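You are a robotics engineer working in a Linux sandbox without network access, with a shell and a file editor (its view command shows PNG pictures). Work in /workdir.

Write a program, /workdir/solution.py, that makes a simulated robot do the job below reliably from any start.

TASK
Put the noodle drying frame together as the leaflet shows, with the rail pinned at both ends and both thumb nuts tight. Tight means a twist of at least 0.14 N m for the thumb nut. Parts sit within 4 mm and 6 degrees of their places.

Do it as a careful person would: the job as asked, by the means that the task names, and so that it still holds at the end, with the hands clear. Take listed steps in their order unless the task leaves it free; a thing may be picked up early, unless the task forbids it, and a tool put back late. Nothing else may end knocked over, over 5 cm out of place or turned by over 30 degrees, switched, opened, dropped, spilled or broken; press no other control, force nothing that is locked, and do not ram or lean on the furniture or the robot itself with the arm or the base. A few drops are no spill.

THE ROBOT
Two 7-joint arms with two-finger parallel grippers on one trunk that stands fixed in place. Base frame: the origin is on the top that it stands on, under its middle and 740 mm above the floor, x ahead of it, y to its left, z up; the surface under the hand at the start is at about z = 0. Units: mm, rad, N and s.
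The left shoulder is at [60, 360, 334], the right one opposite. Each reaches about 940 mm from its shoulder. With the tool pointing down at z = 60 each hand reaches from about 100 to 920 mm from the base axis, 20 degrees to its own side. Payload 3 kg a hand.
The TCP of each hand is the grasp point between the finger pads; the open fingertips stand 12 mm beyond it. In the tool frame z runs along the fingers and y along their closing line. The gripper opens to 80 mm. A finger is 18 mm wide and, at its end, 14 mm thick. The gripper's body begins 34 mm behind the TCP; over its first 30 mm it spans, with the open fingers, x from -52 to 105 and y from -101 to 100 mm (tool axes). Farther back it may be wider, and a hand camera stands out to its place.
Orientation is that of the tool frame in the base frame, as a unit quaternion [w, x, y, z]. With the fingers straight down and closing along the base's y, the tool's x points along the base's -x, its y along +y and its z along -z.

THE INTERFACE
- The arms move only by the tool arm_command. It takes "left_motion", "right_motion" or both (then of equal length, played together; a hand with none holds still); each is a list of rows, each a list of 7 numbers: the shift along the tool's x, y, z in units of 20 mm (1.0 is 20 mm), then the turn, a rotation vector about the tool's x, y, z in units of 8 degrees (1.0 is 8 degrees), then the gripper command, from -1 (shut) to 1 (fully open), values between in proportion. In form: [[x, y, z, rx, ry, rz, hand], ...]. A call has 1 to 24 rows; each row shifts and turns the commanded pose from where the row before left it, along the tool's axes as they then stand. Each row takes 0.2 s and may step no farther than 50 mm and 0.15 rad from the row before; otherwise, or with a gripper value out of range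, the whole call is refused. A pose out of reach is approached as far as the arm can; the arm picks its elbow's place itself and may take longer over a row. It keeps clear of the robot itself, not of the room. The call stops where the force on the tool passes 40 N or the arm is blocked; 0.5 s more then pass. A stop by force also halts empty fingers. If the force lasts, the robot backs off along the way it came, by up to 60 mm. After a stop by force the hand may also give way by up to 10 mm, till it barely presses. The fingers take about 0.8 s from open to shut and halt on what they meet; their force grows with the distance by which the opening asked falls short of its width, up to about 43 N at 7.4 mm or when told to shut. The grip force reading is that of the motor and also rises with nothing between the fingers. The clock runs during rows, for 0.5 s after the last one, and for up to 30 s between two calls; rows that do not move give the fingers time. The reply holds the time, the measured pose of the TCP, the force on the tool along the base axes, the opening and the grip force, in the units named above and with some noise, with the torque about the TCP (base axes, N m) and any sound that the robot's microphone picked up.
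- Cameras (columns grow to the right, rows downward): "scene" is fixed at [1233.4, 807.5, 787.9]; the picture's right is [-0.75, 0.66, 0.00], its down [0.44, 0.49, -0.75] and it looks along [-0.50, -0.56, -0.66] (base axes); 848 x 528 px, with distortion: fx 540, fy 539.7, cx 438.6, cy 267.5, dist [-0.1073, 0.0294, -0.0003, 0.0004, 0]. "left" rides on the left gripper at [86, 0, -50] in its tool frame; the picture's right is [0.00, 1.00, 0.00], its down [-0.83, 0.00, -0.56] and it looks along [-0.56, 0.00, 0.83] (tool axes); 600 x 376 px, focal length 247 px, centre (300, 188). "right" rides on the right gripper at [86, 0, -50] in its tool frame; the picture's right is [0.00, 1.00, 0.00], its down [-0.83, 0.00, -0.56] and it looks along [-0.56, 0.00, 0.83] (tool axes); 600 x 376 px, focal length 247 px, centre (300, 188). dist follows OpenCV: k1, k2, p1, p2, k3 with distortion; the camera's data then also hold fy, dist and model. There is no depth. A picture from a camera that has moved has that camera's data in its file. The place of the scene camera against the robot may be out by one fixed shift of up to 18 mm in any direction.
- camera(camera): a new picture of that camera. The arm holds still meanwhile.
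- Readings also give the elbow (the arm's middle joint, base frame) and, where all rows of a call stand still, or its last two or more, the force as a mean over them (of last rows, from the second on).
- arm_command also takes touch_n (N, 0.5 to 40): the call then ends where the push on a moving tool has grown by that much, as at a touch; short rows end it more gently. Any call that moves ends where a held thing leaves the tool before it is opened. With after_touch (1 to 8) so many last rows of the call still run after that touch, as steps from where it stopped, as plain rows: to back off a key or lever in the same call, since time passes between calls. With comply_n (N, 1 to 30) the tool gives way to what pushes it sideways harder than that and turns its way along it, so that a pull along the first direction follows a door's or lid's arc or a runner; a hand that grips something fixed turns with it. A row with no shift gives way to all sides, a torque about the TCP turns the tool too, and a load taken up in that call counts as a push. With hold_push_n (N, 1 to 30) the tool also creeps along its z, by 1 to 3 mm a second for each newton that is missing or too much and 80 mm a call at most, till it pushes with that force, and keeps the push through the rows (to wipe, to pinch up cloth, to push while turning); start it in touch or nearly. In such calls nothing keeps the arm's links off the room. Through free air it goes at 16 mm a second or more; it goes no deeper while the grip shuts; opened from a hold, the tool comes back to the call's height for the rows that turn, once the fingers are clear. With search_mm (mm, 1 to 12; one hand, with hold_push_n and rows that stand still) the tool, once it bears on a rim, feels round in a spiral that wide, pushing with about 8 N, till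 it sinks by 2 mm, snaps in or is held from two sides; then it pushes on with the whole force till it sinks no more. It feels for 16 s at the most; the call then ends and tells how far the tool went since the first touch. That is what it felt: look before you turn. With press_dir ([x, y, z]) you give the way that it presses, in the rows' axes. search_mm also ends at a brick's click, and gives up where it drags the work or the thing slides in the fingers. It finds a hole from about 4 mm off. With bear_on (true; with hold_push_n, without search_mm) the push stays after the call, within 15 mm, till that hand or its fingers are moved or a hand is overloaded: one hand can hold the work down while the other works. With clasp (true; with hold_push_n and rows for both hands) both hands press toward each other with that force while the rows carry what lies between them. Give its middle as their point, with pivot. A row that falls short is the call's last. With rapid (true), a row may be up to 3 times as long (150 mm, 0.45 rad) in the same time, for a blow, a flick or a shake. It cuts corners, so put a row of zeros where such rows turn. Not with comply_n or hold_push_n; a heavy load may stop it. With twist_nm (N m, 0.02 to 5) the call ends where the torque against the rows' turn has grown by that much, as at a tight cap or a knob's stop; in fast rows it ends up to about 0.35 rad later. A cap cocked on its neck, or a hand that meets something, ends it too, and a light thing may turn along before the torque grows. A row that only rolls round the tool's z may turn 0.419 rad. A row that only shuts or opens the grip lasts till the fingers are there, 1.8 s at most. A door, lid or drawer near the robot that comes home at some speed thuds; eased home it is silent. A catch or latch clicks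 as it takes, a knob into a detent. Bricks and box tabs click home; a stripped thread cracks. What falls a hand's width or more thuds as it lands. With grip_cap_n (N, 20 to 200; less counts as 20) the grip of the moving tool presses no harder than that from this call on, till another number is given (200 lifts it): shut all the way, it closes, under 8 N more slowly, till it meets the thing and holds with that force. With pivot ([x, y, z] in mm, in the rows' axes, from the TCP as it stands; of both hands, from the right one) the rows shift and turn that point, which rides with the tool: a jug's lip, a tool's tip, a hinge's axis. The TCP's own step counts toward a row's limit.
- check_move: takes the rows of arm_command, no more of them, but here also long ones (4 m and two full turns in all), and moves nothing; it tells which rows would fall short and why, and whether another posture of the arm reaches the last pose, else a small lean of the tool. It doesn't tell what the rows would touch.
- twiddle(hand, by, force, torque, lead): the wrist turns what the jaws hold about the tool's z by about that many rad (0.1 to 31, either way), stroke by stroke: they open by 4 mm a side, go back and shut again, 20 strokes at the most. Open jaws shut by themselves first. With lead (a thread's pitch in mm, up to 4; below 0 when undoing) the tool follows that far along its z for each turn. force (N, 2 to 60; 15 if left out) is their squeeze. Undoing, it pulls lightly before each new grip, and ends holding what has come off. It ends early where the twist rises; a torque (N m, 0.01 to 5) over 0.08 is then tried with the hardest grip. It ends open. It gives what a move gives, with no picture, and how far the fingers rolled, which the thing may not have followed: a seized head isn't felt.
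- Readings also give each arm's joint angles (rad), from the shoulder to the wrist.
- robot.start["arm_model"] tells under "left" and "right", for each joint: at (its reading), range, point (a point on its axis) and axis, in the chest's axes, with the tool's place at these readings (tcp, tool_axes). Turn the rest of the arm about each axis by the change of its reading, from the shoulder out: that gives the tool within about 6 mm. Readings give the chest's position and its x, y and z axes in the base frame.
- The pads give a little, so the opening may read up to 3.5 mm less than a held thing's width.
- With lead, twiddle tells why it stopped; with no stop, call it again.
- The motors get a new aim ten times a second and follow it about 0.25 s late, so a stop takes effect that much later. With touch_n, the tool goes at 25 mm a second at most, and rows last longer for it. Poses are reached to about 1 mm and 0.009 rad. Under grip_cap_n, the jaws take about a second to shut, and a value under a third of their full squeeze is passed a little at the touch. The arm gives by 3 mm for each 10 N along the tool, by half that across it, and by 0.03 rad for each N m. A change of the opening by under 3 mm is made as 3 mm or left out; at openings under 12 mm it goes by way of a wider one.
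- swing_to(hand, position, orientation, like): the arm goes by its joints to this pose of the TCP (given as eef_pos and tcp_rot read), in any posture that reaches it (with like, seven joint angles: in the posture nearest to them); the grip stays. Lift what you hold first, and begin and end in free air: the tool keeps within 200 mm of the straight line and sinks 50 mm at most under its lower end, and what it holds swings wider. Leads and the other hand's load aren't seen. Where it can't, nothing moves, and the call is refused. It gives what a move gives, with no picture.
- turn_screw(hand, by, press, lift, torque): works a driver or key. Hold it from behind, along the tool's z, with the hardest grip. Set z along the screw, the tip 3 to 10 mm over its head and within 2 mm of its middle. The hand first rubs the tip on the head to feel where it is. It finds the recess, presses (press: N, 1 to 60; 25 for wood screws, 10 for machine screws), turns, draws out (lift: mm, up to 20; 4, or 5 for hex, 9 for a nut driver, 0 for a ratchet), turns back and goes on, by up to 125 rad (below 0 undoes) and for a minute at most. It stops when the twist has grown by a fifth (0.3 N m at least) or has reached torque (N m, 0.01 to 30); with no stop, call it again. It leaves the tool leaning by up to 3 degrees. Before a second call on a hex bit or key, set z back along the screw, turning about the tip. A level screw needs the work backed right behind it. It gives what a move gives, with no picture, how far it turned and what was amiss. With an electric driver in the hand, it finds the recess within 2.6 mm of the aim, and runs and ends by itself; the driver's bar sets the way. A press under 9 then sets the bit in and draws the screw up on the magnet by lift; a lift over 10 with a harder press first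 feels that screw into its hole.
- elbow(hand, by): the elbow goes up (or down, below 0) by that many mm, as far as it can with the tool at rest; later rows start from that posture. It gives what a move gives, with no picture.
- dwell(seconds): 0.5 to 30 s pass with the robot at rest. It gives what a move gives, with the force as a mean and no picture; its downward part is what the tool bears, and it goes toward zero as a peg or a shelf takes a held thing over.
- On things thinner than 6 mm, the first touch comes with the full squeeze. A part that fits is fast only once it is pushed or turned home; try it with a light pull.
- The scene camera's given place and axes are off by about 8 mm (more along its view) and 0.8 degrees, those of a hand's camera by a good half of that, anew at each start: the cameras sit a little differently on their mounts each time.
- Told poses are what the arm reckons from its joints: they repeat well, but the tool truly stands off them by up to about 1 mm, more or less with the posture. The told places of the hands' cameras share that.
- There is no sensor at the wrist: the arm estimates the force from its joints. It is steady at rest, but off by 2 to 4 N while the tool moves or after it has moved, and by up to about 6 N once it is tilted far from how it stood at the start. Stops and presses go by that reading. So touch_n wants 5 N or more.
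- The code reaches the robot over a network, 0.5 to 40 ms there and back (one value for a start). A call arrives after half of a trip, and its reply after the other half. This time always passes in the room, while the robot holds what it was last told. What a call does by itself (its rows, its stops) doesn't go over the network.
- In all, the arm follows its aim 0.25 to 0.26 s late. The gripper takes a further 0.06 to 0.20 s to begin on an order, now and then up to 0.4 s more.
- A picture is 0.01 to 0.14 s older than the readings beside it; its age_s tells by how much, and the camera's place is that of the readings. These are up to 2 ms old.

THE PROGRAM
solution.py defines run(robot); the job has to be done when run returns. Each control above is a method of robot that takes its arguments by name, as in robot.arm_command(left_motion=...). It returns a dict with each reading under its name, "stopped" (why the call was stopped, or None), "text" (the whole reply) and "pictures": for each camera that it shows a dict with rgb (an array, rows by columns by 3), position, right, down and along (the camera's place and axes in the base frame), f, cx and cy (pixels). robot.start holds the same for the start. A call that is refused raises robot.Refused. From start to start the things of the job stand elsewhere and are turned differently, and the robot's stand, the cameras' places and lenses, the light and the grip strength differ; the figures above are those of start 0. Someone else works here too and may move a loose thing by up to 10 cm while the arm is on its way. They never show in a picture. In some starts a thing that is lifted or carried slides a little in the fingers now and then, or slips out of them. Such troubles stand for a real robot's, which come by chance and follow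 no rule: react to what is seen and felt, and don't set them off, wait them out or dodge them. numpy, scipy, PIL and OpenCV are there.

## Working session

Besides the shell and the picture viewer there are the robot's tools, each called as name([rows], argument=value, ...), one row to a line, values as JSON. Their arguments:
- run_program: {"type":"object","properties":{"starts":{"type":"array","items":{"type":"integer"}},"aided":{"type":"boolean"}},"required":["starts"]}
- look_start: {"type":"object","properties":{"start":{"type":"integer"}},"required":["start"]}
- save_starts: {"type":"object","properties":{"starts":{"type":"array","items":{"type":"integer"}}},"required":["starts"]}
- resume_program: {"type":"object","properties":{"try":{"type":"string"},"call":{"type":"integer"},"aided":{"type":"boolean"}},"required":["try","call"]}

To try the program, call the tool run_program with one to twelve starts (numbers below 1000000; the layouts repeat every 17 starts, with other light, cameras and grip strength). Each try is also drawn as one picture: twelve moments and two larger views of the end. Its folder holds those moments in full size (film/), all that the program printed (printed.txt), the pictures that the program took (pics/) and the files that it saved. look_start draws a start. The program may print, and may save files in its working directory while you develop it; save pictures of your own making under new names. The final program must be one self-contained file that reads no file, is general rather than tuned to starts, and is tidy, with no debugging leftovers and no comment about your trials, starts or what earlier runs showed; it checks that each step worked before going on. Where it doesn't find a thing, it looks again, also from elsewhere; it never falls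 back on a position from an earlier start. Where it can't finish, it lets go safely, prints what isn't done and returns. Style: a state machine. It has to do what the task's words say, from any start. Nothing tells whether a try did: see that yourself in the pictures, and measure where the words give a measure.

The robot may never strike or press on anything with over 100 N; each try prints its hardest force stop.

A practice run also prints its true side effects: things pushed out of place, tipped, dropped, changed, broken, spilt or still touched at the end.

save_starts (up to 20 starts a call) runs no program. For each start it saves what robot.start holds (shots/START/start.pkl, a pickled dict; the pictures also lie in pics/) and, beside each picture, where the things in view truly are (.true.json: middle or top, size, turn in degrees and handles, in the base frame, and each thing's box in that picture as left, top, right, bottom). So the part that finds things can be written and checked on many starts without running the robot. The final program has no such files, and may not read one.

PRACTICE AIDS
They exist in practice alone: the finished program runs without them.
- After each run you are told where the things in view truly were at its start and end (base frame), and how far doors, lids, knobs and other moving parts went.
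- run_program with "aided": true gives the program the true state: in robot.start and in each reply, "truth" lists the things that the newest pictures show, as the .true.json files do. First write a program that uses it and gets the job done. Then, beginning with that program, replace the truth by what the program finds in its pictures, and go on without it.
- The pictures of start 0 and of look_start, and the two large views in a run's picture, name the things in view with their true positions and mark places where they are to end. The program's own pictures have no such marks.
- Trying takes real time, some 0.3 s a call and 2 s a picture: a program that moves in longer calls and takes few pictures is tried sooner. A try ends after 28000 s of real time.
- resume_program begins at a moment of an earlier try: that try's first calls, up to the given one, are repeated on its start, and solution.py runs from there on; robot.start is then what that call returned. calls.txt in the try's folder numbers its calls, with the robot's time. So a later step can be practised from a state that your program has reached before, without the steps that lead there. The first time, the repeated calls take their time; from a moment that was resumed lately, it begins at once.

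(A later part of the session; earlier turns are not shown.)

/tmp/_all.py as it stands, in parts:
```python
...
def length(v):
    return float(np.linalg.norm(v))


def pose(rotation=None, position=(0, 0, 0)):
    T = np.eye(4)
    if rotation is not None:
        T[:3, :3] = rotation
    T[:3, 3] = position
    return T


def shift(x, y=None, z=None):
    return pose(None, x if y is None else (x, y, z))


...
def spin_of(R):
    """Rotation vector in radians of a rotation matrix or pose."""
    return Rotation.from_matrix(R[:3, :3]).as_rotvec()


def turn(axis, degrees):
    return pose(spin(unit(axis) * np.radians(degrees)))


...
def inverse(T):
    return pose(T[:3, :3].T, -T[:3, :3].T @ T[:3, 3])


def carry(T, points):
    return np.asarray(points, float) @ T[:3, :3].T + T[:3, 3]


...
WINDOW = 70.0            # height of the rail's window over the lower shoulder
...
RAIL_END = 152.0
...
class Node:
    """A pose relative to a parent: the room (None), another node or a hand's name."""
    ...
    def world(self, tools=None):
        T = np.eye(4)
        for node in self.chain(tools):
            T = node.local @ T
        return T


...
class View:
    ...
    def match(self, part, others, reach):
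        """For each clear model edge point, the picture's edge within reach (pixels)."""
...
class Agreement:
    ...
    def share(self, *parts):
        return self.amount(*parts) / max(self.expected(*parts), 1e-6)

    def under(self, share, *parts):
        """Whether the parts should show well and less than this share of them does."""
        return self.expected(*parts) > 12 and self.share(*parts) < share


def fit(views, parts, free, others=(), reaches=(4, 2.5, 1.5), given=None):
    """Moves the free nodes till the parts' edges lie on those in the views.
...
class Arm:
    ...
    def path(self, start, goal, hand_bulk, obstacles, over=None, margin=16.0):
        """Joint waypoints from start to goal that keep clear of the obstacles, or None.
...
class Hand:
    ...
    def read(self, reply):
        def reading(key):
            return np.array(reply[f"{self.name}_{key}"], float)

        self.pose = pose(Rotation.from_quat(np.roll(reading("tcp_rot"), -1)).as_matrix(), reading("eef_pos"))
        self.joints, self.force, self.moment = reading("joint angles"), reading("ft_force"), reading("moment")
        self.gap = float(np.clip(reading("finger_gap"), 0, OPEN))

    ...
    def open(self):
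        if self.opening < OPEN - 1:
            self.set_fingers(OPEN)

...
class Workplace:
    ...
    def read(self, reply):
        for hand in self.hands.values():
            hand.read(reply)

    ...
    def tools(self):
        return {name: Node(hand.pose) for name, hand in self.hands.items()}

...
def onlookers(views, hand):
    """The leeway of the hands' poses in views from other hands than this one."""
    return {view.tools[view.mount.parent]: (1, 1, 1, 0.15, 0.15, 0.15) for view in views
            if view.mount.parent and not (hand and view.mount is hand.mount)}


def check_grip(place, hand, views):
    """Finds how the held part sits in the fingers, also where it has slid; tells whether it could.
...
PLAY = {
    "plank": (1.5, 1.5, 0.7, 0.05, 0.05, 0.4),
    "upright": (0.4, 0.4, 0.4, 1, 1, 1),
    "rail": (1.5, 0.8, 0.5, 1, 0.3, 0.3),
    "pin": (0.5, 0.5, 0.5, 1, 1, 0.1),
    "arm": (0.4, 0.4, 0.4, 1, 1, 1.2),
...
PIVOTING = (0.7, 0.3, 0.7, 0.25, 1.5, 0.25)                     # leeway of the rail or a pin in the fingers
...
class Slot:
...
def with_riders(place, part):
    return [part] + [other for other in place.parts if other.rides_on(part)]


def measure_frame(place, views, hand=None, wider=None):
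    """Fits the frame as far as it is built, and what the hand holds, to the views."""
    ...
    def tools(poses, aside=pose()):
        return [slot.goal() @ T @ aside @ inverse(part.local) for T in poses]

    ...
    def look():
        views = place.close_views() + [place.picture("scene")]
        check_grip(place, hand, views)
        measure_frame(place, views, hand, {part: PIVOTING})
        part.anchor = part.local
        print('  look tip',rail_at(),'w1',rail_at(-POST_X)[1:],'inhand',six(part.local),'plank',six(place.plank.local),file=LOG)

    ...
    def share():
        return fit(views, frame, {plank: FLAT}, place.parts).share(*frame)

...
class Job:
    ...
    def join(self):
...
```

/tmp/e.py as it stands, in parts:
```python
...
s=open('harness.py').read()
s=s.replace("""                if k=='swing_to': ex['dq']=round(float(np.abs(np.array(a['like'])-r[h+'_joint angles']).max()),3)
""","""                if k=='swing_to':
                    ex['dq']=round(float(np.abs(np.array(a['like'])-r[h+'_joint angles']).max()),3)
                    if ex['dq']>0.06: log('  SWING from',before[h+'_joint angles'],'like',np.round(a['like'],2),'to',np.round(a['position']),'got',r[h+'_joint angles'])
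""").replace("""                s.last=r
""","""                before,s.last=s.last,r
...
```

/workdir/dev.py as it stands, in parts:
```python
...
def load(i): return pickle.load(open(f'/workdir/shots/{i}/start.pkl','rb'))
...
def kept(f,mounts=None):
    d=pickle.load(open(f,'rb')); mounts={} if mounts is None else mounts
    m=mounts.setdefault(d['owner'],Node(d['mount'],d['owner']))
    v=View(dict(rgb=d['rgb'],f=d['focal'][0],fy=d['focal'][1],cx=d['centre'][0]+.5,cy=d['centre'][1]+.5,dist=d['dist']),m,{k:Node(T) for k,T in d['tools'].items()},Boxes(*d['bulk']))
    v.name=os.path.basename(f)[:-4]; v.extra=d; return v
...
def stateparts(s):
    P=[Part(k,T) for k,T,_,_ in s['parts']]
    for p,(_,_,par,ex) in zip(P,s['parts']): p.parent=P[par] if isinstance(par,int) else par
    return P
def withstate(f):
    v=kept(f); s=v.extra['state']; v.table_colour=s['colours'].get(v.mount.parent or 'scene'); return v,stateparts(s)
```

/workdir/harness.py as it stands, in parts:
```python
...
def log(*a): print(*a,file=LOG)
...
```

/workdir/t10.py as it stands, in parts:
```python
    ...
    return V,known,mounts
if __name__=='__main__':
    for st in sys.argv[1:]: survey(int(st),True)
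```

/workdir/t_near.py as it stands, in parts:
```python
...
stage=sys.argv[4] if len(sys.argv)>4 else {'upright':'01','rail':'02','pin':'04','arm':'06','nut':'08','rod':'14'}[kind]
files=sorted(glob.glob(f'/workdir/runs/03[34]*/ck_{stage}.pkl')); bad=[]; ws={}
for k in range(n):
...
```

View /workdir/v/a.png

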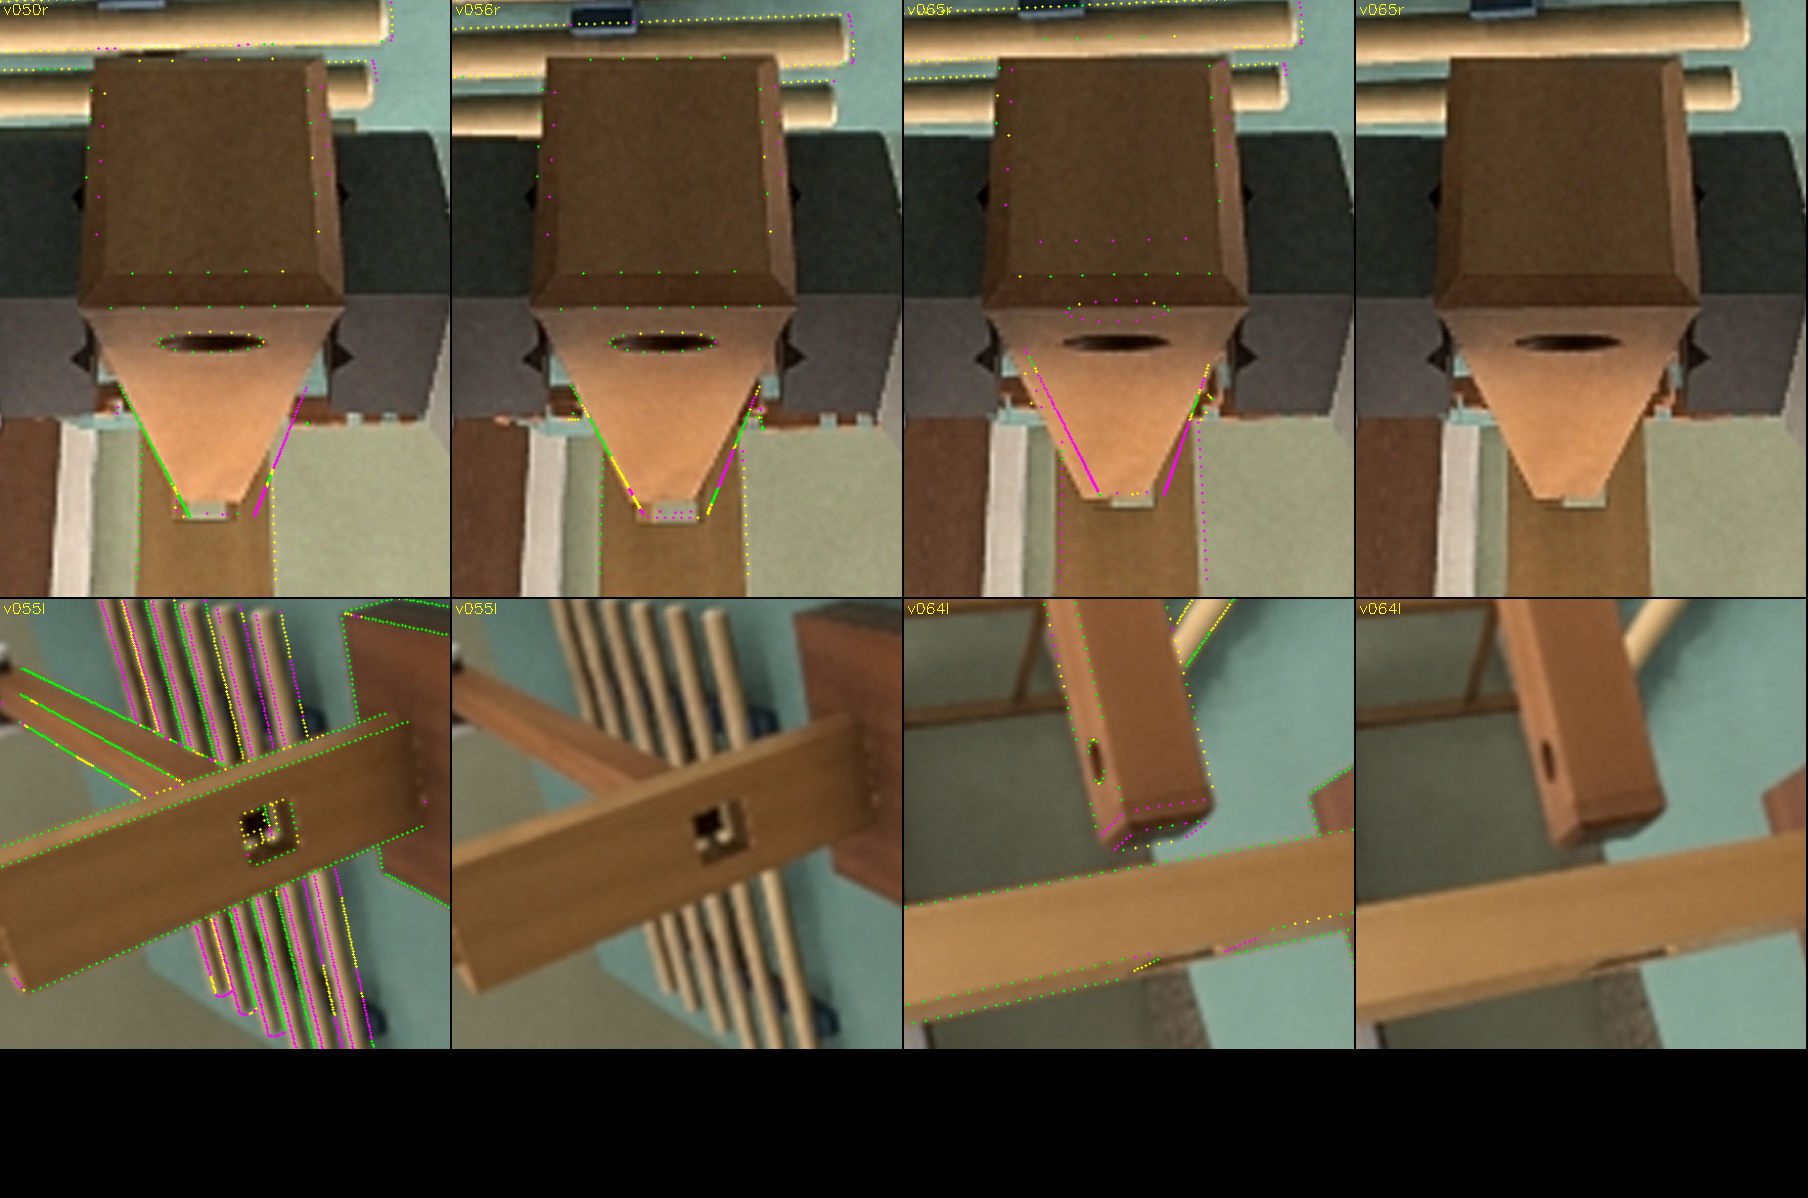

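```bash
cd /workdir && sed -n 300,348p runs/041_start104/log.txt | cut -c1-170 | grep -v "camera\|swing"; grep -n SURVEY runs/041_start104/log.txt | cut -c1-300; cat > t1.py <<'E'
from dev import *
d=sys.argv[1]
for n in map(int,sys.argv[2:]):
    v,P=withstate(glob.glob(f'{d}/v{n:03d}?.pkl')[0])
    r=[p for p in P if p.kind=='rail'][0]
    if isinstance(r.parent,str):
        L=r.local; a=L[:3,0]
        print(v.name,'centre',L[:3,3].round(2),'tip y',carry(L,RAIL_END*X)[1].round(2),'butt y',carry(L,-RAIL_END*X)[1].round(2),'roll',np.degrees(np.arcsin(L[1,2])).round(2))
E
python3 t1.py runs/041_start104 45 46 47 48 49 50 53 56 59 62 65
```

```text
   = v044l
   = v045s
  fit plank 0.91/206 upright 0.94/57,0.92/130
seated upright [-0.5   0.19 -0.38 -0.03 -0.44 -0.26] host [643.72 145.3   -1.76  -0.     0.    81.47]
STATE choose
CHECKPOINT 02 call 187 cpu 99.2
PLAN rail right 2.32 [762.7  148.38   9.99] [-140.     -0.      6.88    0.    160.01    0.02] False cpu 99.4
STATE pick
   = v046r
   = v047s
  hole right -1 [0. 0. 1.] 122 0.07
#198 t=345.7 arm_c r [756.2, 8.8, 61.5] F[-0.2, 1.6, -0.3] gap 33.9 {'rows': 4} 
#199 t=348.6 arm_c r [755.8, 9.2, 17.0] F[1.6, -0.3, 0.6] gap 33.9 {'touch_n': 15, 'rows': 11} 
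#200 t=349.7 arm_c r [755.8, 9.1, 17.1] F[1.5, -0.2, 0.5] gap 19.8 {'rows': 2} 
#201 t=351.0 arm_c r [755.5, 8.4, 71.6] F[1.6, 0.8, -1.0] gap 19.8 {'rows': 4} 
STATE join
   = v048r
  grip rail 0.78 49
  SWING from [-0.316, 0.168, 0.478, 2.035, 0.349, 0.991, -1.639] like [-0.21 -0.04  0.23  2.28  0.46  0.89 -1.69] to [ 576. -302.  280.] got [-0.389, -0.044, 0.412, 2.283
   = v049l
   = v050r
   = v051s
  grip rail 0.66 86
SHIFTED upright [-116.     -0.09   28.28   -0.15    0.33   -0.79] [-116.08   -0.13   28.19    0.62   -1.25   -0.54] 639 653
  fit plank 0.95/238 upright 0.88/165,0.91/195 rail 0.78/130
  look tip [-158.68    4.02    1.74] w1 [4.65 2.27] inhand [-129.2     1.51   51.92   -1.   -160.88    0.11] plank [643.78 141.58   0.16  -0.03   0.01  81.41]
71:SURVEY 10 plank 0.94/1604 block 0.91/532 upright 0.91/688,0.91/779 rail 0.96/1066 arm 0.91/491 rod 0.85/550,0.84/446,0.94/299,0.83/396,0.91/358,0.84/321 pin 0.92/86,0.84/129 nut 0.95/158,0.90/128 16
v048r centre [-128.78   -0.06   54.17] tip y -0.04 butt y -0.07 roll 0.0
v049l centre [-129.2     1.51   51.92] tip y 3.39 butt y -0.37 roll 0.04
v050r centre [-129.2     1.51   51.92] tip y 3.39 butt y -0.37 roll 0.04
v053r centre [-128.7     1.88   52.22] tip y 4.19 butt y -0.43 roll 0.02
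v056r centre [-128.51    1.72   51.93] tip y 3.86 butt y -0.42 roll 0.01
v059r centre [-128.08    1.53   52.38] tip y 3.36 butt y -0.3 roll -0.0
v062r centre [-129.56    2.58   56.23] tip y 5.43 butt y -0.27 roll 0.24
v065r centre [-129.02    2.56   56.16] tip y 5.42 butt y -0.3 roll 0.32
```

```bash
cd /workdir && cat > rp.py <<'E'
"""Replays the rail's looks of earlier runs with another estimator."""
from dev import *
import re,io,dev
from multiprocessing import Pool
dev.LOG=open('/dev/null','w'); dev.six=lambda T:0; dev.shares=lambda r:0
def episodes(d):
    out=[];cur=None;names=[]
    for l in open(d+'/log.txt'):
        if l.startswith('STATE'):
            if cur and cur['looks']: out.append(cur)
            cur=dict(first=None,looks=[]) if 'join' in l else None; names=[]
        elif cur is not None:
            m=re.match(r'\s+= (v\w+)',l)
            if m:
                if cur['first'] is None: cur['first']=m[1]
                else: names.append(m[1])
            elif 'look tip' in l: cur['looks'].append(names); names=[]
    if cur and cur['looks']: out.append(cur)
    return out
def replay(d,look,verbose=False):
    rows=[]
    for e in episodes(d)[:1]:
        mounts={}; v0=kept(f"{d}/{e['first']}.pkl",mounts); s=v0.extra['state']; P=stateparts(s)
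        for p,(_,_,_,ex) in zip(P,s['parts']): vars(p).update(ex)
        rail=next(p for p in P if p.kind=='rail'); plank=next(p for p in P if p.kind=='plank')
        place=SimpleNamespace(parts=P,plank=plank); hand=SimpleNamespace(load=rail,mount=mounts[rail.parent],name=rail.parent)
        ups=[p for p in P if p.kind=='upright']
        for names in e['looks']:
            views=[kept(f'{d}/{n}.pkl',mounts) for n in names]
            own=next(v for v in views if v.mount is hand.mount); hand.pose=own.tools[hand.name].local
            try: r=look(place,hand,views)
            except Trouble as t: rows.append(None); continue
            R=hand.pose@rail.local; way=pose() if R[:3,0]@plank.local[:3,0]>0 else turn(Z,180)
            F=inverse(plank.local@shift(0,0,98)@way); R=F@R
            W=sorted((carry(F@u.world(),WINDOW*Z) for u in ups),key=lambda w:w[0])
            at=lambda x: carry(R,(x-R[0,3])*X)
            tip=carry(R,RAIL_END*X); w=W[int(tip[0]>50)]
            rows.append(np.r_[tip[0],(tip-w)[1:],(at(-116)-W[0])[1:],carry(rail.local,RAIL_END*X)[1],r.share(rail),r.share(*ups,plank),length(rail.local[:3,3])])
            if verbose: print(names[0],rows[-1].round(2),plank.local[:3,3].round(1))
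    return rows
def old(place,hand,views):
    check_grip(place,hand,views); r=measure_frame(place,views,hand,{hand.load:PIVOTING}); hand.load.anchor=hand.load.local; return r
exec(open('/workdir/rp_new.py').read())
def job(a): return replay(a[0],globals()[a[1]])
if __name__=='__main__':
    ds=[d for g in sys.argv[2:] for d in sorted(glob.glob('/workdir/runs/'+g)) if episodes(d)]
    if len(ds)==1: replay(ds[0],globals()[sys.argv[1]],True); sys.exit()
    with Pool(2) as p: res=p.map(job,[(d,sys.argv[1]) for d in ds],1)
    A,B,C,S=[],[],[],[]
    for d,rows in zip(ds,res):
        lost=sum(r is None for r in rows); R=np.array([r for r in rows if r is not None])
        a=R[(R[:,0]>-117)&(R[:,0]<-60)][:,3:5]; b=R[R[:,0]>-60][:,3:5]; c=R[-1:][R[-1:,0]>114][:,1:3]
        A+=list(a);B+=list(b);C+=list(c);S+=list(R[:,6:8])
        print(os.path.basename(d)[:3],os.path.basename(d)[9:].ljust(3),'n%2d'%len(R),'lost',lost,'w1 early',np.abs(a).max(0).round(1) if len(a) else '-','late',np.abs(b).max(0).round(1) if len(b) else '-','w2',c.round(1),'hand y',R[:,5].min().round(1),R[:,5].max().round(1),'len',R[:,8].min().round(1),R[:,8].max().round(1),'share',R[:,6:8].mean(0).round(2))
    for n,x in (('early',A),('late',B),('w2',C)): print(n,'rms',np.sqrt(np.mean(np.square(x),0)).round(2),'mean',np.mean(x,0).round(2),'max',np.abs(x).max(0).round(1))
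    print('share',np.mean(S,0).round(3))
E
touch rp_new.py; export OMP_NUM_THREADS=1 OPENBLAS_NUM_THREADS=1; time python3 rp.py old "041*" "039*" "036*"
```

```text
041 100 n44 lost 0 w1 early [0.6 0.6] late [2.9 1.4] w2 [] hand y -8.4 1.7 len 140.2 141.6 share [0.86 0.94]
041 101 n10 lost 0 w1 early [0.6 1.1] late [0.3 1.1] w2 [[-0.   0.3]] hand y 0.1 1.2 len 140.9 141.3 share [0.88 0.96]
041 102 n18 lost 0 w1 early [0.9 0.3] late [1.2 1.2] w2 [[ 0.2 -0.4]] hand y -1.3 0.1 len 144.5 145.4 share [0.82 0.94]
041 103 n12 lost 0 w1 early [0.9 0.5] late [0.6 0.9] w2 [[-0.4 -0.6]] hand y -0.3 0.0 len 140.1 142.5 share [0.89 0.96]
041 104 n44 lost 0 w1 early [2.1 1.9] late [0.9 0.7] w2 [[-1.1 -0.3]] hand y -1.2 4.3 len 135.8 139.3 share [0.84 0.9 ]
041 105 n14 lost 0 w1 early [0.4 0.8] late [0.7 2. ] w2 [[-0.6 -0.4]] hand y -1.9 -1.2 len 140.4 141.5 share [0.95 0.96]
041 106 n12 lost 0 w1 early [0.8 0.5] late [0.8 2.3] w2 [[-0.5 -0.6]] hand y -0.2 0.9 len 139.9 140.8 share [0.88 0.93]
041 107 n18 lost 0 w1 early [0.4 0.3] late [1.1 0.9] w2 [[-0.1 -0.4]] hand y -1.5 0.3 len 139.1 141.5 share [0.9  0.93]
041 108 n14 lost 0 w1 early [1.2 0.2] late [0.5 0.5] w2 [[ 0.2 -0.2]] hand y 0.4 1.7 len 139.0 141.3 share [0.84 0.93]
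041 109 n12 lost 0 w1 early [0.7 0.1] late [1.3 0.8] w2 [[ 0.4 -0.2]] hand y -0.2 0.7 len 139.9 142.5 share [0.91 0.95]
041 110 n20 lost 0 w1 early [1.1 1.6] late [0.9 3.2] w2 [[1.4 1.3]] hand y 1.0 2.8 len 141.0 143.4 share [0.89 0.93]
041 112 n10 lost 0 w1 early [0.2 0.4] late [0.3 1.9] w2 [[ 0.4 -0.2]] hand y -0.7 0.7 len 140.1 142.9 share [0.87 0.96]
039 85  n10 lost 0 w1 early [0.9 0.1] late [0.9 0.8] w2 [[-0.4 -0.7]] hand y -1.1 -0.2 len 139.0 140.1 share [0.89 0.95]
039 86  n19 lost 0 w1 early [0.7 0.8] late [0.5 2.2] w2 [[0.3 1. ]] hand y -0.5 1.3 len 137.9 139.6 share [0.92 0.96]
039 88  n14 lost 0 w1 early [1.  0.6] late [1.2 0.5] w2 [[ 0.8 -0.8]] hand y 0.1 1.6 len 139.2 140.4 share [0.9  0.93]
039 89  n19 lost 0 w1 early [0.5 0.3] late [1.9 1. ] w2 [[0.1 0.2]] hand y 0.5 2.6 len 139.1 140.9 share [0.9  0.94]
039 90  n18 lost 0 w1 early [0.5 0.3] late [1.2 0.8] w2 [[-0.2  0.3]] hand y -0.8 0.8 len 139.9 142.6 share [0.92 0.91]
039 91  n12 lost 0 w1 early [0.6 1.7] late [1.2 2.3] w2 [[ 0.2 -1. ]] hand y -0.0 1.2 len 138.3 139.4 share [0.84 0.92]
039 92  n10 lost 0 w1 early [1.3 0.5] late [1.9 1. ] w2 [[0.2 0. ]] hand y -1.7 -0.4 len 139.2 140.0 share [0.88 0.94]
039 94  n12 lost 0 w1 early [0.5 0.6] late [0.3 1.2] w2 [[-0.  0.]] hand y 0.2 3.9 len 133.5 134.9 share [0.86 0.95]
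039 96  n14 lost 0 w1 early [0.5 0.2] late [0.8 0.7] w2 [[-0.5  0.3]] hand y -0.5 0.5 len 140.3 141.8 share [0.85 0.95]
039 98  n12 lost 0 w1 early [0.3 0.5] late [0.7 0.5] w2 [[ 0.4 -0.7]] hand y 0.4 1.1 len 138.5 141.5 share [0.9  0.97]
039 99  n16 lost 0 w1 early [0.3 0.7] late [0.7 1.5] w2 [[-0.1  0.6]] hand y 0.0 0.9 len 140.4 142.4 share [0.89 0.95]
036 70  n10 lost 0 w1 early [0.7 0.3] late [0.9 0.6] w2 [[-0.2  0.7]] hand y -0.8 0.1 len 140.2 142.0 share [0.92 0.94]
036 71  n16 lost 0 w1 early [1.2 0.7] late [0.7 1. ] w2 [[-0.3  0.3]] hand y 0.4 1.3 len 136.3 137.6 share [0.88 0.95]
036 72  n18 lost 0 w1 early [0.2 1.9] late [0.7 2.1] w2 [[0.8 0.1]] hand y -1.1 1.6 len 138.9 140.6 share [0.85 0.89]
036 75  n12 lost 0 w1 early [1. 1.] late [0.7 2.1] w2 [[-0.2 -0. ]] hand y -0.5 0.5 len 140.5 142.4 share [0.91 0.94]
036 76  n16 lost 0 w1 early [0.  1.3] late [0.7 2.7] w2 [[1.1 0.8]] hand y 0.6 1.3 len 143.6 144.8 share [0.96 0.95]
036 77  n12 lost 0 w1 early [0.6 0.3] late [0.7 1.5] w2 [[ 0.1 -0.2]] hand y 0.2 1.1 len 140.1 140.7 share [0.92 0.93]
036 78  n14 lost 0 w1 early [0.3 0.8] late [0.5 0.5] w2 [[0.1 0.1]] hand y -0.9 -0.1 len 139.8 141.7 share [0.92 0.96]
036 79  n10 lost 0 w1 early [0.8 0. ] late [0.9 0.8] w2 [[-0.1 -0.1]] hand y -0.4 -0.0 len 139.5 139.8 share [0.89 0.95]
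036 80  n28 lost 0 w1 early [0.6 0.5] late [1.9 1.5] w2 [[ 1.3 -1. ]] hand y -0.6 4.2 len 139.8 144.8 share [0.91 0.93]
036 81  n14 lost 0 w1 early [0.9 0.9] late [1.2 0.8] w2 [[-0.2 -1.7]] hand y -1.1 -0.1 len 140.1 140.7 share [0.82 0.93]
036 83  n16 lost 0 w1 early [0.6 1. ] late [0.8 1.2] w2 [[1.  0.9]] hand y 0.3 1.8 len 140.9 141.5 share [0.91 0.96]
036 84  n17 lost 0 w1 early [0.2 1.2] late [0.8 2. ] w2 [[ 1.5 -1.6]] hand y -0.7 2.4 len 140.4 143.0 share [0.91 0.95]
early rms [0.65 0.72] mean [0.21 0.42] max [2.1 1.9]
late rms [1.03 1.09] mean [-0.02  0.42] max [2.9 3.2]
w2 rms [0.62 0.68] mean [ 0.17 -0.12] max [1.5 1.7]
share [0.89 0.94]
real	1m57.821s
user	3m28.049s
sys	0m3.207s
```

```bash
cd /workdir && ls runs/041_start104/pics | sed -n '95,110p'; ls runs/041_start104/pics | wc -l; cat runs/041_start104/pics/$(ls runs/041_start104/pics | grep json | sed -n 50p) | head -c 700; grep -c "   = v" runs/041_start104/log.txt
```

```text
213_scene.json
213_scene.png
222_right.json
222_right.png
223_scene.json
223_scene.png
228_right.json
228_right.png
238_left.json
238_left.png
239_right.json
239_right.png
240_scene.json
240_scene.png
242_left.json
242_left.png
614
{"position": [809.1, -906.0, 967.8], "right": [0.9982, 0.0594, 0.0], "down": [0.0417, -0.7012, -0.7118], "along": [-0.0423, 0.7105, -0.7024], "f": 661.7, "cx": 438.6, "cy": 267.5, "fy": 661.3, "dist": [-0.1073, 0.0294, -0.0003, 0.0004, 0], "model": "radial", "age_s": 0.032}301
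```

```bash
cd /workdir && python3 - <<'E'
s=open('rp.py').read()
s=s.replace("            own=next(","            for v in views: v.tools={k:Node(n.local) for k,n in views[-1].tools.items()}\n            own=next(")
open('rp.py','w').write(s)
E
cat > rp_new.py <<'E'
def noanchor(place,hand,views):
    check_grip(place,hand,views); r=measure_frame(place,views,hand,{hand.load:PIVOTING}); return r
def ownonly(place,hand,views):
    check_grip(place,hand,[v for v in views if v.mount is hand.mount]); r=measure_frame(place,views,hand,{hand.load:PIVOTING}); return r
E
export OMP_NUM_THREADS=1 OPENBLAS_NUM_THREADS=1; for m in old noanchor ownonly; do echo == $m; python3 rp.py $m "041*" "039*" "036*" > /tmp/rp_$m.txt; grep "^041 10[04]\|^036 8[04]\|^039 89\|^039 94\|^041 110\|rms\|^share" /tmp/rp_$m.txt; done
```

```text
== old
041 100 n44 lost 0 w1 early [0.6 0.5] late [3.5 1.8] w2 [[ 3.7 -0.3]] hand y -9.9 1.7 len 140.2 147.2 share [0.85 0.94]
041 104 n44 lost 0 w1 early [2.6 2.8] late [0.9 0.8] w2 [[-1.1 -0.1]] hand y -0.9 5.3 len 136.7 141.8 share [0.8 0.9]
041 110 n20 lost 0 w1 early [1.1 1.6] late [0.9 3.3] w2 [[1.4 1.3]] hand y 1.0 2.8 len 141.0 143.4 share [0.88 0.93]
039 89  n19 lost 0 w1 early [0.5 0.3] late [1.7 0.9] w2 [[-0.2  0.6]] hand y 0.3 1.9 len 139.1 141.2 share [0.9  0.94]
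039 94  n12 lost 0 w1 early [0.2 0.3] late [0.2 1.1] w2 [[ 0.1 -0.3]] hand y 0.6 3.2 len 133.6 134.9 share [0.86 0.95]
036 80  n28 lost 0 w1 early [0.5 0.7] late [1.8 1.5] w2 [[ 1.  -0.8]] hand y -0.6 4.3 len 139.8 144.8 share [0.91 0.94]
036 84  n17 lost 0 w1 early [0.3 0.9] late [0.5 1.8] w2 [[ 2.  -2.5]] hand y 0.0 3.0 len 140.4 142.8 share [0.9  0.95]
early rms [0.67 0.67] mean [0.25 0.4 ] max [2.6 2.8]
late rms [1.08 1.03] mean [-0.05  0.38] max [3.5 3.3]
w2 rms [0.93 0.78] mean [ 0.27 -0.15] max [3.7 2.5]
share [0.88 0.94]
== noanchor
041 100 n44 lost 0 w1 early [0.7 0.4] late [1.5 1.2] w2 [] hand y -2.3 1.4 len 140.3 142.0 share [0.86 0.94]
041 104 n44 lost 0 w1 early [2.8 2.6] late [1.  0.7] w2 [[-0.3  0.3]] hand y -0.1 5.1 len 138.8 141.4 share [0.78 0.9 ]
041 110 n20 lost 0 w1 early [0.5 0.8] late [0.6 3.2] w2 [[0.5 0.3]] hand y -0.3 2.3 len 140.9 141.3 share [0.88 0.92]
039 89  n19 lost 0 w1 early [0.4 0.3] late [1.9 1.3] w2 [[0.2 0. ]] hand y -0.0 2.2 len 139.0 140.0 share [0.88 0.94]
039 94  n12 lost 0 w1 early [0.3 0.2] late [0.2 0.5] w2 [[-0.1 -0.4]] hand y 0.3 3.2 len 134.3 135.1 share [0.86 0.95]
036 80  n28 lost 0 w1 early [0.5 0.7] late [1.1 1.7] w2 [] hand y -0.6 1.4 len 139.6 142.2 share [0.89 0.93]
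036 84  n17 lost 0 w1 early [0.4 0.8] late [0.6 1.7] w2 [] hand y -0.1 1.1 len 138.2 141.1 share [0.88 0.96]
early rms [0.68 0.64] mean [0.26 0.4 ] max [2.8 2.6]
late rms [0.73 0.99] mean [0.04 0.49] max [1.9 3.2]
w2 rms [0.54 0.58] mean [-0.07 -0.02] max [1.3 1.5]
share [0.88 0.94]
== ownonly
041 100 n44 lost 0 w1 early [0.7 0.6] late [ 1.6 22.2] w2 [] hand y -1.4 2.4 len 134.3 140.6 share [0.46 0.93]
041 104 n44 lost 0 w1 early [1.4 0.9] late [0.9 0.8] w2 [[-0.9 -0.1]] hand y -0.8 3.6 len 136.5 139.3 share [0.78 0.9 ]
041 110 n20 lost 0 w1 early [0.5 0.8] late [0.7 9.6] w2 [] hand y -0.1 2.3 len 140.3 142.9 share [0.7  0.91]
039 89  n19 lost 0 w1 early [0.9 0.8] late [1.8 1.1] w2 [[-0.3  0.2]] hand y -0.4 5.5 len 137.2 143.2 share [0.85 0.93]
039 94  n12 lost 0 w1 early [0.4 0.3] late [1.3 1.9] w2 [[-0.2 -0.5]] hand y -3.0 1.1 len 134.5 138.4 share [0.84 0.95]
036 80  n28 lost 0 w1 early [0.5 0.6] late [1.2 1.7] w2 [[-1.4  0.3]] hand y -0.6 2.0 len 139.9 144.9 share [0.9  0.94]
036 84  n17 lost 0 w1 early [0.4 0.8] late [ 0.9 11.5] w2 [] hand y 0.3 3.5 len 134.6 143.9 share [0.67 0.94]
early rms [1.28 5.88] mean [0.15 0.25] max [ 5.4 30.5]
late rms [0.82 8.51] mean [ 0.1  -3.27] max [ 4.  46.1]
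w2 rms [1.11 9.87] mean [-0.48 -2.49] max [ 4.3 42.8]
share [0.75 0.93]
```

```bash
cd /workdir && python3 - <<'E'
s=open('rp.py').read()
s=s.replace("length(rail.local[:3,3])])","length(rail.local[:3,3]),hand.pose[:3,3]@F[0,:3],plank.local[:3,3]@F[0,:3]])")
s=s.replace("A,B,C,S=[],[],[],[]","A,B,C,S,OK,BAD=[],[],[],[],[],[]")
s=s.replace("        A+=list(a)","""        for p,q in zip(R,R[1:]):
            if min(abs(p[0]+130),abs(p[0]-102))<6.5 and q[9]-p[9]>13:
                (BAD if q[10]-p[10]>2.5 or (p[0]>0 and q is not R[-1] and not np.allclose(q,R[-1])) else OK).append((os.path.basename(d)[9:],1+(p[0]>0),*p[1:3].round(1).tolist()))
        A+=list(a)""")
s+="""    print('share ok',len(OK),'rms',np.sqrt(np.mean(np.square([o[2:] for o in OK]),0)).round(2),'over2.2',[o for o in OK if max(map(abs,o[2:]))>2.2])
    print('share bad',' '.join('%s/%d:%.1f,%.1f'%b for b in BAD))
"""
open('rp.py','w').write(s)
E
cat >> rp_new.py <<'E'
def prealign(place,hand,views,sig=(3,3,3,.4,.4,.4)):
    group=with_riders(place,place.plank)+[hand.load]
    fit(views,group,{place.plank:PLAY['plank'],**dict.fromkeys(onlookers(views,hand),sig)},place.parts,(6,4,2.5))
def v1(place,hand,views):
    prealign(place,hand,views); return noanchor(place,hand,views)
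def v2(place,hand,views,piv=PIVOTING):
    r=measure_frame(place,views,hand,{hand.load:piv})
    if r.under(0.7,hand.load):
        check_grip(place,hand,views); r=measure_frame(place,views,hand,{hand.load:piv})
    return r
def v3(place,hand,views): return v2(place,hand,views,(0.7,0.2,0.7,0.1,1.5,0.1))
def v4(place,hand,views): prealign(place,hand,views); return v3(place,hand,views)
E
cat > rq.sh <<'E'
export OMP_NUM_THREADS=1 OPENBLAS_NUM_THREADS=1; for m in $@; do echo == $m; python3 rp.py $m "041*" "039*" "036*" > /tmp/rp_$m.txt; grep "^041 10[04]\|^036 8[04]\|^039 89\|^039 94\|^041 110\|rms\|^share" /tmp/rp_$m.txt; done
E
bash rq.sh noanchor v1 v2 v3 v4
```

```text
== noanchor
041 100 n44 lost 0 w1 early [0.7 0.4] late [1.5 1.2] w2 [] hand y -2.3 1.4 len 140.3 142.0 share [0.86 0.94]
041 104 n44 lost 0 w1 early [2.8 2.6] late [1.  0.7] w2 [[-0.3  0.3]] hand y -0.1 5.1 len 138.8 141.4 share [0.78 0.9 ]
041 110 n20 lost 0 w1 early [0.5 0.8] late [0.6 3.2] w2 [[0.5 0.3]] hand y -0.3 2.3 len 140.9 141.3 share [0.88 0.92]
039 89  n19 lost 0 w1 early [0.4 0.3] late [1.9 1.3] w2 [[0.2 0. ]] hand y -0.0 2.2 len 139.0 140.0 share [0.88 0.94]
039 94  n12 lost 0 w1 early [0.3 0.2] late [0.2 0.5] w2 [[-0.1 -0.4]] hand y 0.3 3.2 len 134.3 135.1 share [0.86 0.95]
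036 80  n28 lost 0 w1 early [0.5 0.7] late [1.1 1.7] w2 [] hand y -0.6 1.4 len 139.6 142.2 share [0.89 0.93]
036 84  n17 lost 0 w1 early [0.4 0.8] late [0.6 1.7] w2 [] hand y -0.1 1.1 len 138.2 141.1 share [0.88 0.96]
early rms [0.68 0.64] mean [0.26 0.4 ] max [2.8 2.6]
late rms [0.73 0.99] mean [0.04 0.49] max [1.9 3.2]
w2 rms [0.54 0.58] mean [-0.07 -0.02] max [1.3 1.5]
share [0.88 0.94]
share ok 69 rms [1.2  0.66] over2.2 [('100', np.int64(2), 8.3, 2.3)]
share bad 100/2:2.1,1.0 100/2:3.9,0.2 100/2:6.3,0.5 100/2:7.1,3.0 104/1:-0.1,-0.2 104/1:0.5,-0.8 104/1:1.0,-1.6 104/1:0.1,1.6 86/2:0.7,-1.6 86/2:1.3,-0.3 89/2:-1.3,0.4 80/2:-0.9,0.2 80/2:-3.7,1.5 80/2:-2.7,-0.5 80/2:-4.2,2.5
== v1
041 100 n44 lost 0 w1 early [0.8 0.5] late [1.4 1.6] w2 [] hand y -1.7 1.4 len 140.1 141.6 share [0.87 0.93]
041 104 n44 lost 0 w1 early [1.5 2.5] late [0.8 0.6] w2 [[-0.7  0.3]] hand y -0.7 3.4 len 138.4 140.7 share [0.84 0.89]
041 110 n20 lost 0 w1 early [0.5 1.2] late [0.8 3.2] w2 [[ 0.1 -0.2]] hand y -0.3 2.3 len 140.8 141.2 share [0.88 0.92]
039 89  n19 lost 0 w1 early [0.5 0.3] late [1.8 1.2] w2 [[0.1 0. ]] hand y 0.1 2.1 len 139.0 140.0 share [0.88 0.93]
039 94  n12 lost 0 w1 early [0.5 0.1] late [0.3 0.5] w2 [[ 0.1 -0.3]] hand y 0.3 3.1 len 134.3 134.9 share [0.86 0.94]
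036 80  n28 lost 0 w1 early [0.5 0.5] late [1.2 2. ] w2 [] hand y -0.6 1.3 len 139.5 142.7 share [0.9  0.93]
036 84  n17 lost 0 w1 early [0.2 0.8] late [0.8 2.3] w2 [] hand y -1.0 1.1 len 137.8 141.1 share [0.88 0.94]
early rms [0.54 0.62] mean [0.13 0.36] max [1.5 2.5]
late rms [0.72 1.02] mean [0.04 0.55] max [1.8 3.2]
w2 rms [0.51 0.58] mean [-0.06 -0.03] max [1.2 1.4]
share [0.88 0.94]
share ok 70 rms [1.19 0.75] over2.2 [('100', np.int64(2), 8.1, 2.4)]
share bad 100/2:2.3,1.0 100/2:4.5,1.6 100/2:6.6,0.5 100/2:7.9,3.1 104/1:-0.0,-0.6 86/2:0.8,-1.5 89/2:-1.1,0.0 80/2:-0.9,0.2 80/2:-3.6,1.6 80/2:-3.5,0.8 80/2:-3.7,2.7
== v2
041 100 n44 lost 0 w1 early [0.7 0.6] late [1.5 1.2] w2 [] hand y -2.4 1.4 len 140.2 142.0 share [0.86 0.93]
041 104 n44 lost 0 w1 early [2.3 1.8] late [1.1 0.8] w2 [[0.5 0.5]] hand y 0.7 4.6 len 138.0 139.5 share [0.84 0.9 ]
041 110 n20 lost 0 w1 early [0.5 0.9] late [0.6 3.7] w2 [[ 0.5 -0. ]] hand y -0.4 2.3 len 140.9 141.3 share [0.88 0.92]
039 89  n19 lost 0 w1 early [0.4 0.2] late [1.5 0.7] w2 [[-0.   0.1]] hand y -0.1 1.2 len 139.0 139.9 share [0.89 0.93]
039 94  n12 lost 0 w1 early [0.3 0.2] late [0.2 1.1] w2 [[-0.  -0.4]] hand y 0.4 1.1 len 134.3 134.7 share [0.87 0.95]
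036 80  n28 lost 0 w1 early [0.5 0.7] late [1.2 1.6] w2 [] hand y -0.6 1.5 len 139.6 142.2 share [0.89 0.94]
036 84  n17 lost 0 w1 early [0.4 0.8] late [0.6 1.9] w2 [[ 0.8 -1.5]] hand y 0.2 1.9 len 140.1 141.1 share [0.88 0.95]
early rms [0.61 0.59] mean [0.26 0.37] max [2.3 1.8]
late rms [0.72 0.98] mean [0.06 0.48] max [1.7 3.7]
w2 rms [0.5  0.58] mean [ 0.01 -0.14] max [1.3 1.5]
share [0.88 0.94]
share ok 69 rms [1.17 0.66] over2.2 [('100', np.int64(2), 8.3, 2.3)]
share bad 100/2:2.0,0.9 100/2:4.0,0.2 100/2:6.0,0.5 100/2:7.2,3.0 104/1:-0.1,-0.3 104/1:-0.5,-1.4 104/1:0.5,-1.4 104/1:-0.4,0.9 86/2:0.7,-1.6 86/2:1.3,-0.6 89/2:-1.3,0.3 80/2:-1.0,0.1 80/2:-2.7,1.2 80/2:-1.9,-0.9 80/2:-3.0,1.8
== v3
041 100 n44 lost 0 w1 early [1.  0.5] late [1.  1.2] w2 [] hand y -0.0 0.9 len 139.6 141.8 share [0.87 0.94]
041 104 n44 lost 0 w1 early [2.7 2.3] late [1.1 0.8] w2 [[0.3 0.3]] hand y 0.2 4.7 len 137.5 140.5 share [0.79 0.9 ]
041 110 n20 lost 0 w1 early [0.3 0.7] late [0.6 3.6] w2 [[ 0.  -0.5]] hand y 0.3 1.4 len 140.7 141.4 share [0.87 0.92]
039 89  n19 lost 0 w1 early [0.3 0. ] late [1.3 0.6] w2 [[-0.1  0.2]] hand y -0.1 0.7 len 138.9 139.9 share [0.89 0.94]
039 94  n12 lost 0 w1 early [0.5 0.3] late [0.3 0.2] w2 [[-0.3 -0.4]] hand y 0.1 0.7 len 134.4 134.7 share [0.87 0.95]
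036 80  n28 lost 0 w1 early [0.4 0.7] late [1.1 1.7] w2 [] hand y -0.7 0.3 len 139.6 142.1 share [0.89 0.94]
036 84  n17 lost 0 w1 early [0.5 0.8] late [0.6 1.9] w2 [[ 0.1 -0.9]] hand y 0.5 1.2 len 140.3 141.1 share [0.88 0.95]
early rms [0.7  0.63] mean [0.24 0.38] max [2.7 2.3]
late rms [0.64 0.99] mean [0.06 0.53] max [1.8 3.6]
w2 rms [0.52 0.49] mean [-0.08 -0.07] max [1.2 1. ]
share [0.88 0.94]
share ok 70 rms [1.42 0.7 ] over2.2 [('100', np.int64(2), 10.1, 2.8)]
share bad 100/2:2.2,1.0 100/2:6.3,1.0 100/2:8.3,1.2 100/2:9.3,3.7 104/1:-1.7,-1.1 104/1:-0.1,-1.7 104/1:0.1,0.7 86/2:0.7,-1.5 86/2:1.5,-0.6 89/2:-1.8,0.8 80/2:-1.3,0.0 80/2:-4.5,1.8 80/2:-3.3,-0.4 80/2:-4.3,2.3 84/2:1.0,-1.2
== v4
041 100 n44 lost 0 w1 early [1.  0.4] late [1.  1.6] w2 [] hand y 0.1 0.9 len 139.8 141.0 share [0.87 0.93]
041 104 n44 lost 0 w1 early [2.5 1.7] late [1.  0.7] w2 [[-0.2  0.4]] hand y -0.3 1.5 len 138.3 140.0 share [0.8 0.9]
041 110 n20 lost 0 w1 early [0.4 1. ] late [0.8 3.2] w2 [[-0.6 -1.1]] hand y 0.3 1.4 len 140.8 141.4 share [0.86 0.92]
039 89  n19 lost 0 w1 early [0.3 0.1] late [1.6 0.7] w2 [[-0.6  0.7]] hand y -0.0 0.7 len 138.9 140.6 share [0.89 0.93]
039 94  n12 lost 0 w1 early [0.6 0.3] late [0.4 1.2] w2 [[-0.1 -0.3]] hand y 0.1 0.6 len 134.3 134.7 share [0.88 0.94]
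036 80  n28 lost 0 w1 early [0.4 0.6] late [1.1 1.8] w2 [] hand y -0.7 0.1 len 139.5 142.2 share [0.89 0.93]
036 84  n17 lost 0 w1 early [0.3 0.9] late [0.7 2.3] w2 [[-0. -0.]] hand y 0.3 1.3 len 140.1 141.0 share [0.87 0.95]
early rms [0.61 0.6 ] mean [0.07 0.35] max [2.5 1.7]
late rms [0.65 1.03] mean [0.05 0.59] max [1.9 3.2]
w2 rms [0.51 0.48] mean [-0.06 -0.02] max [1.2 1.1]
share [0.88 0.94]
share ok 71 rms [1.46 0.74] over2.2 [('100', np.int64(2), 9.6, 2.8), ('104', np.int64(1), -3.6, -1.6), ('80', np.int64(2), -3.0, 2.0)]
share bad 100/2:2.4,1.1 100/2:6.2,0.8 100/2:8.6,1.1 100/2:9.2,3.5 104/1:-1.5,-1.2 86/2:0.7,-1.5 89/2:-2.0,0.9 80/2:-1.2,0.1 80/2:-5.3,2.1 80/2:-4.3,0.1 80/2:-3.9,2.5
```

```bash
cd /workdir && cat > t2.py <<'E'
from rp import *
def one(d):
    out=[]
    def look(place,hand,views):
        w=next((v for v in views if v.mount.parent and v.mount is not hand.mount),None)
        n=w.tools[w.mount.parent]; T0=n.local; p0=place.plank.local
        r=v4(place,hand,views); tip=carry(hand.pose@hand.load.local,RAIL_END*X)
        out.append(np.r_[carry(n.local@inverse(T0),tip)-tip,np.degrees(spin_of(n.local@inverse(T0))),(place.plank.local-p0)[:3,3]])
        if len(out)>2: raise StopIteration
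        return r
    try: replay(d,look)
    except StopIteration: pass
    return os.path.basename(d),out[0][:6].round(1),out[2][:3].round(1),'plank',out[0][6:].round(1)
if __name__=='__main__':
    ds=[d for g in sys.argv[1:] for d in sorted(glob.glob('/workdir/runs/'+g)) if episodes(d)]
    with Pool(2) as p:
        for r in p.map(one,ds,1): print(*r)
E
OMP_NUM_THREADS=1 python3 t2.py "041*" "039*" "036*"; sed -n '/^def camera_leeway/,/^def [a-bd-z]/p;' src/d_finding.py; sed -n '/^def calibrate/,$p' src/d_finding.py
```

```text
041_start100 [-1.4 -1.4 -1.1 -0.3  0.   0.1] [-0.4 -2.3  0. ] plank [-0.  -0.2  0.2]
041_start101 [ 0.1  0.1  1.1 -0.1 -0.3 -0. ] [ 0.1 -0.2  1.5] plank [-0.2 -0.1  0.5]
041_start102 [-1.   0.1  0.2 -0.1  0.1 -0.1] [-0.8  0.2  0.1] plank [-0.5  0.  -0.3]
041_start103 [-0.1 -0.1  1.2  0.  -0.1 -0.1] [ 0.  -0.1  1.2] plank [0.4 0.3 1.1]
041_start104 [-1.6 -4.7  3.9 -0.3  0.  -0.3] [-1.4 -5.3  4. ] plank [ 0.2 -4.4  2.5]
041_start105 [-1.   0.   1.  -0.2 -0.1 -0.2] [-0.8  0.6  1.5] plank [-0.6  0.3 -0. ]
041_start106 [ 2.1  0.   1.  -0.1  0.2  0.2] [2.  0.1 1.1] plank [ 0.4 -1.5 -0. ]
041_start107 [-1.1 -0.1  0.6 -0.2  0.6 -0. ] [-1.6 -0.5  0.7] plank [-0.4 -0.1 -0.2]
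041_start108 [0.8 0.8 0.7 0.  0.2 0.1] [ 0.8  0.9 -0.1] plank [ 0.5 -0.   0.5]
041_start109 [ 1.3 -0.1  0.1 -0.   0.1  0. ] [ 1.1 -0.1  0.1] plank [ 0.6 -0.3  0.5]
041_start110 [-1.3  0.   0.5 -0.   0.3  0.1] [-0.3 -0.4  0.9] plank [0.2 0.4 0.4]
041_start112 [-0.3  1.4  0.5  0.   0.3  0. ] [0.  1.8 1. ] plank [0.3 0.1 0.2]
039_start85 [-0.   0.   0.6  0.   0.1 -0. ] [-0.3  0.1  1.1] plank [-0.1 -0.3  0.1]
039_start86 [-0.4 -0.1  2.1 -0.1 -0.   0. ] [-0.8 -0.   2.1] plank [0.1 0.  0.6]
039_start88 [-0.8 -0.2 -0.7  0.1 -0.1 -0.1] [-0.7 -0.1 -0.7] plank [-0.2 -0.  -0.3]
039_start89 [-1.1  0.8  0.5  0.1  0.2 -0.1] [-0.5  0.5  0.9] plank [-0.  -0.4  0.1]
039_start90 [ 0.9  0.5  0.8  0.2  0.1 -0.1] [0.7 0.2 1.4] plank [-0.4 -0.6 -0.5]
039_start91 [-1.6  1.3  1.1 -0.   0.3 -0.2] [-1.   1.2  1.3] plank [0.1 0.  0.1]
039_start92 [ 0.4 -0.4  0.8  0.   0.2 -0. ] [ 0.8 -0.1  1.1] plank [ 0.2 -0.3  0.1]
039_start94 [ 0.7  1.   0.9  0.   0.1 -0.1] [0.6 1.3 1.6] plank [0.8 0.9 0.7]
039_start96 [ 0.6  0.4  0.7 -0.1  0.  -0.1] [0.7 0.2 0.8] plank [0.8 0.9 1.4]
039_start98 [-1.  -0.4  0.  -0.1 -0.1 -0.2] [-0.7 -0.4  0.1] plank [-0.5 -0.4 -0.1]
039_start99 [ 0.1  0.9  0.5  0.   0.  -0. ] [-0.4  1.   0.7] plank [0.3 0.6 0.4]
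036_start70 [ 0.5  0.7  1.1 -0.  -0.  -0. ] [0.6 1.1 0.7] plank [0.9 0.9 0.7]
036_start71 [-0.4 -0.4  0.8 -0.  -0.  -0.1] [-0.3 -0.4  0.6] plank [-0.2 -0.5  0.1]
036_start72 [-0.8  1.3  0.6 -0.2 -0.1  0. ] [-0.7  1.1  1. ] plank [-0.4  1.3 -0.3]
036_start75 [-0.1 -0.7  1.5 -0.1  0.2 -0. ] [-0.2 -0.6  1.7] plank [ 0.3 -0.2  0.5]
036_start76 [ 0.2 -0.1  0.6 -0.1 -0.1  0.1] [ 0.6 -0.1  0.6] plank [-0.6 -0.2 -0.3]
036_start77 [-0.8 -0.1  1.2  0.1  0.2  0. ] [-0.7 -0.2  1.2] plank [-0.5 -0.6 -0.4]
036_start78 [ 0.2 -0.1  0.9  0.1  0.2  0. ] [ 0.4 -0.1  1.8] plank [ 0.2 -0.6  0.8]
036_start79 [-0.1 -0.4  0.7 -0.  -0.1 -0. ] [-0.3 -0.5  0.8] plank [ 0.  -0.2  0.3]
036_start80 [-1.8  0.3  0.5  0.   0.1 -0.2] [-1.2  0.1  0.6] plank [-0.2 -0.  -0.2]
036_start81 [-0.3  0.  -0.1  0.  -0.2 -0.1] [0.  0.6 0.3] plank [0.2 0.5 0.2]
036_start83 [-0.5 -0.4  0.6 -0.   0.1 -0. ] [-0.5 -0.4  0.9] plank [-0.   0.  -0.1]
036_start84 [-0.9  0.4  1.2 -0.   0.2 -0.1] [-0.7  1.2  1.9] plank [0.  0.5 0.3]
def camera_leeway(views):
    free = {}
    for view in views:
        if view.mount.parent:
            free[view.mount] = (6, 6, 6, 0.6, 0.6, 0.6)
            free[view.tools[view.mount.parent]] = (0.5, 0.5, 0.5, 0.08, 0.08, 0.08)
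        else:
            free[view.mount] = (15, 15, 15, 0.9, 0.9, 0.9)
    return free
def calibrate(views, plank, others):
    """Corrects the cameras' mounts so that all views agree about the plank."""
    matches = []
    for view in views:
        seen = Part("plank", plank.local)
        doubt = 10 + 0.075 * apart(view.camera, plank.local)[0]
        search_in(view.camera, [view], seen, others, (doubt, doubt, 20, 0, 0, 2))
        result = fit([view], [seen], {seen: ROUGH}, others, (5, 4, 2.5, 1.5))
        if result.share(seen) > 0.7:
            result.matches[0].part = plank
            matches += result.matches
    if matches:
        fit(views, [plank], {plank: FLAT, **camera_leeway(views)}, others, (40, 12, 4, 1.5), matches)
    return {m.view for m in matches}


def camera_leeway(views):
    free = {}
    for view in views:
        if view.mount.parent:
            free[view.mount] = (6, 6, 6, 0.6, 0.6, 0.6)
            free[view.tools[view.mount.parent]] = (0.5, 0.5, 0.5, 0.08, 0.08, 0.08)
        else:
            free[view.mount] = (15, 15, 15, 0.9, 0.9, 0.9)
    return free
```

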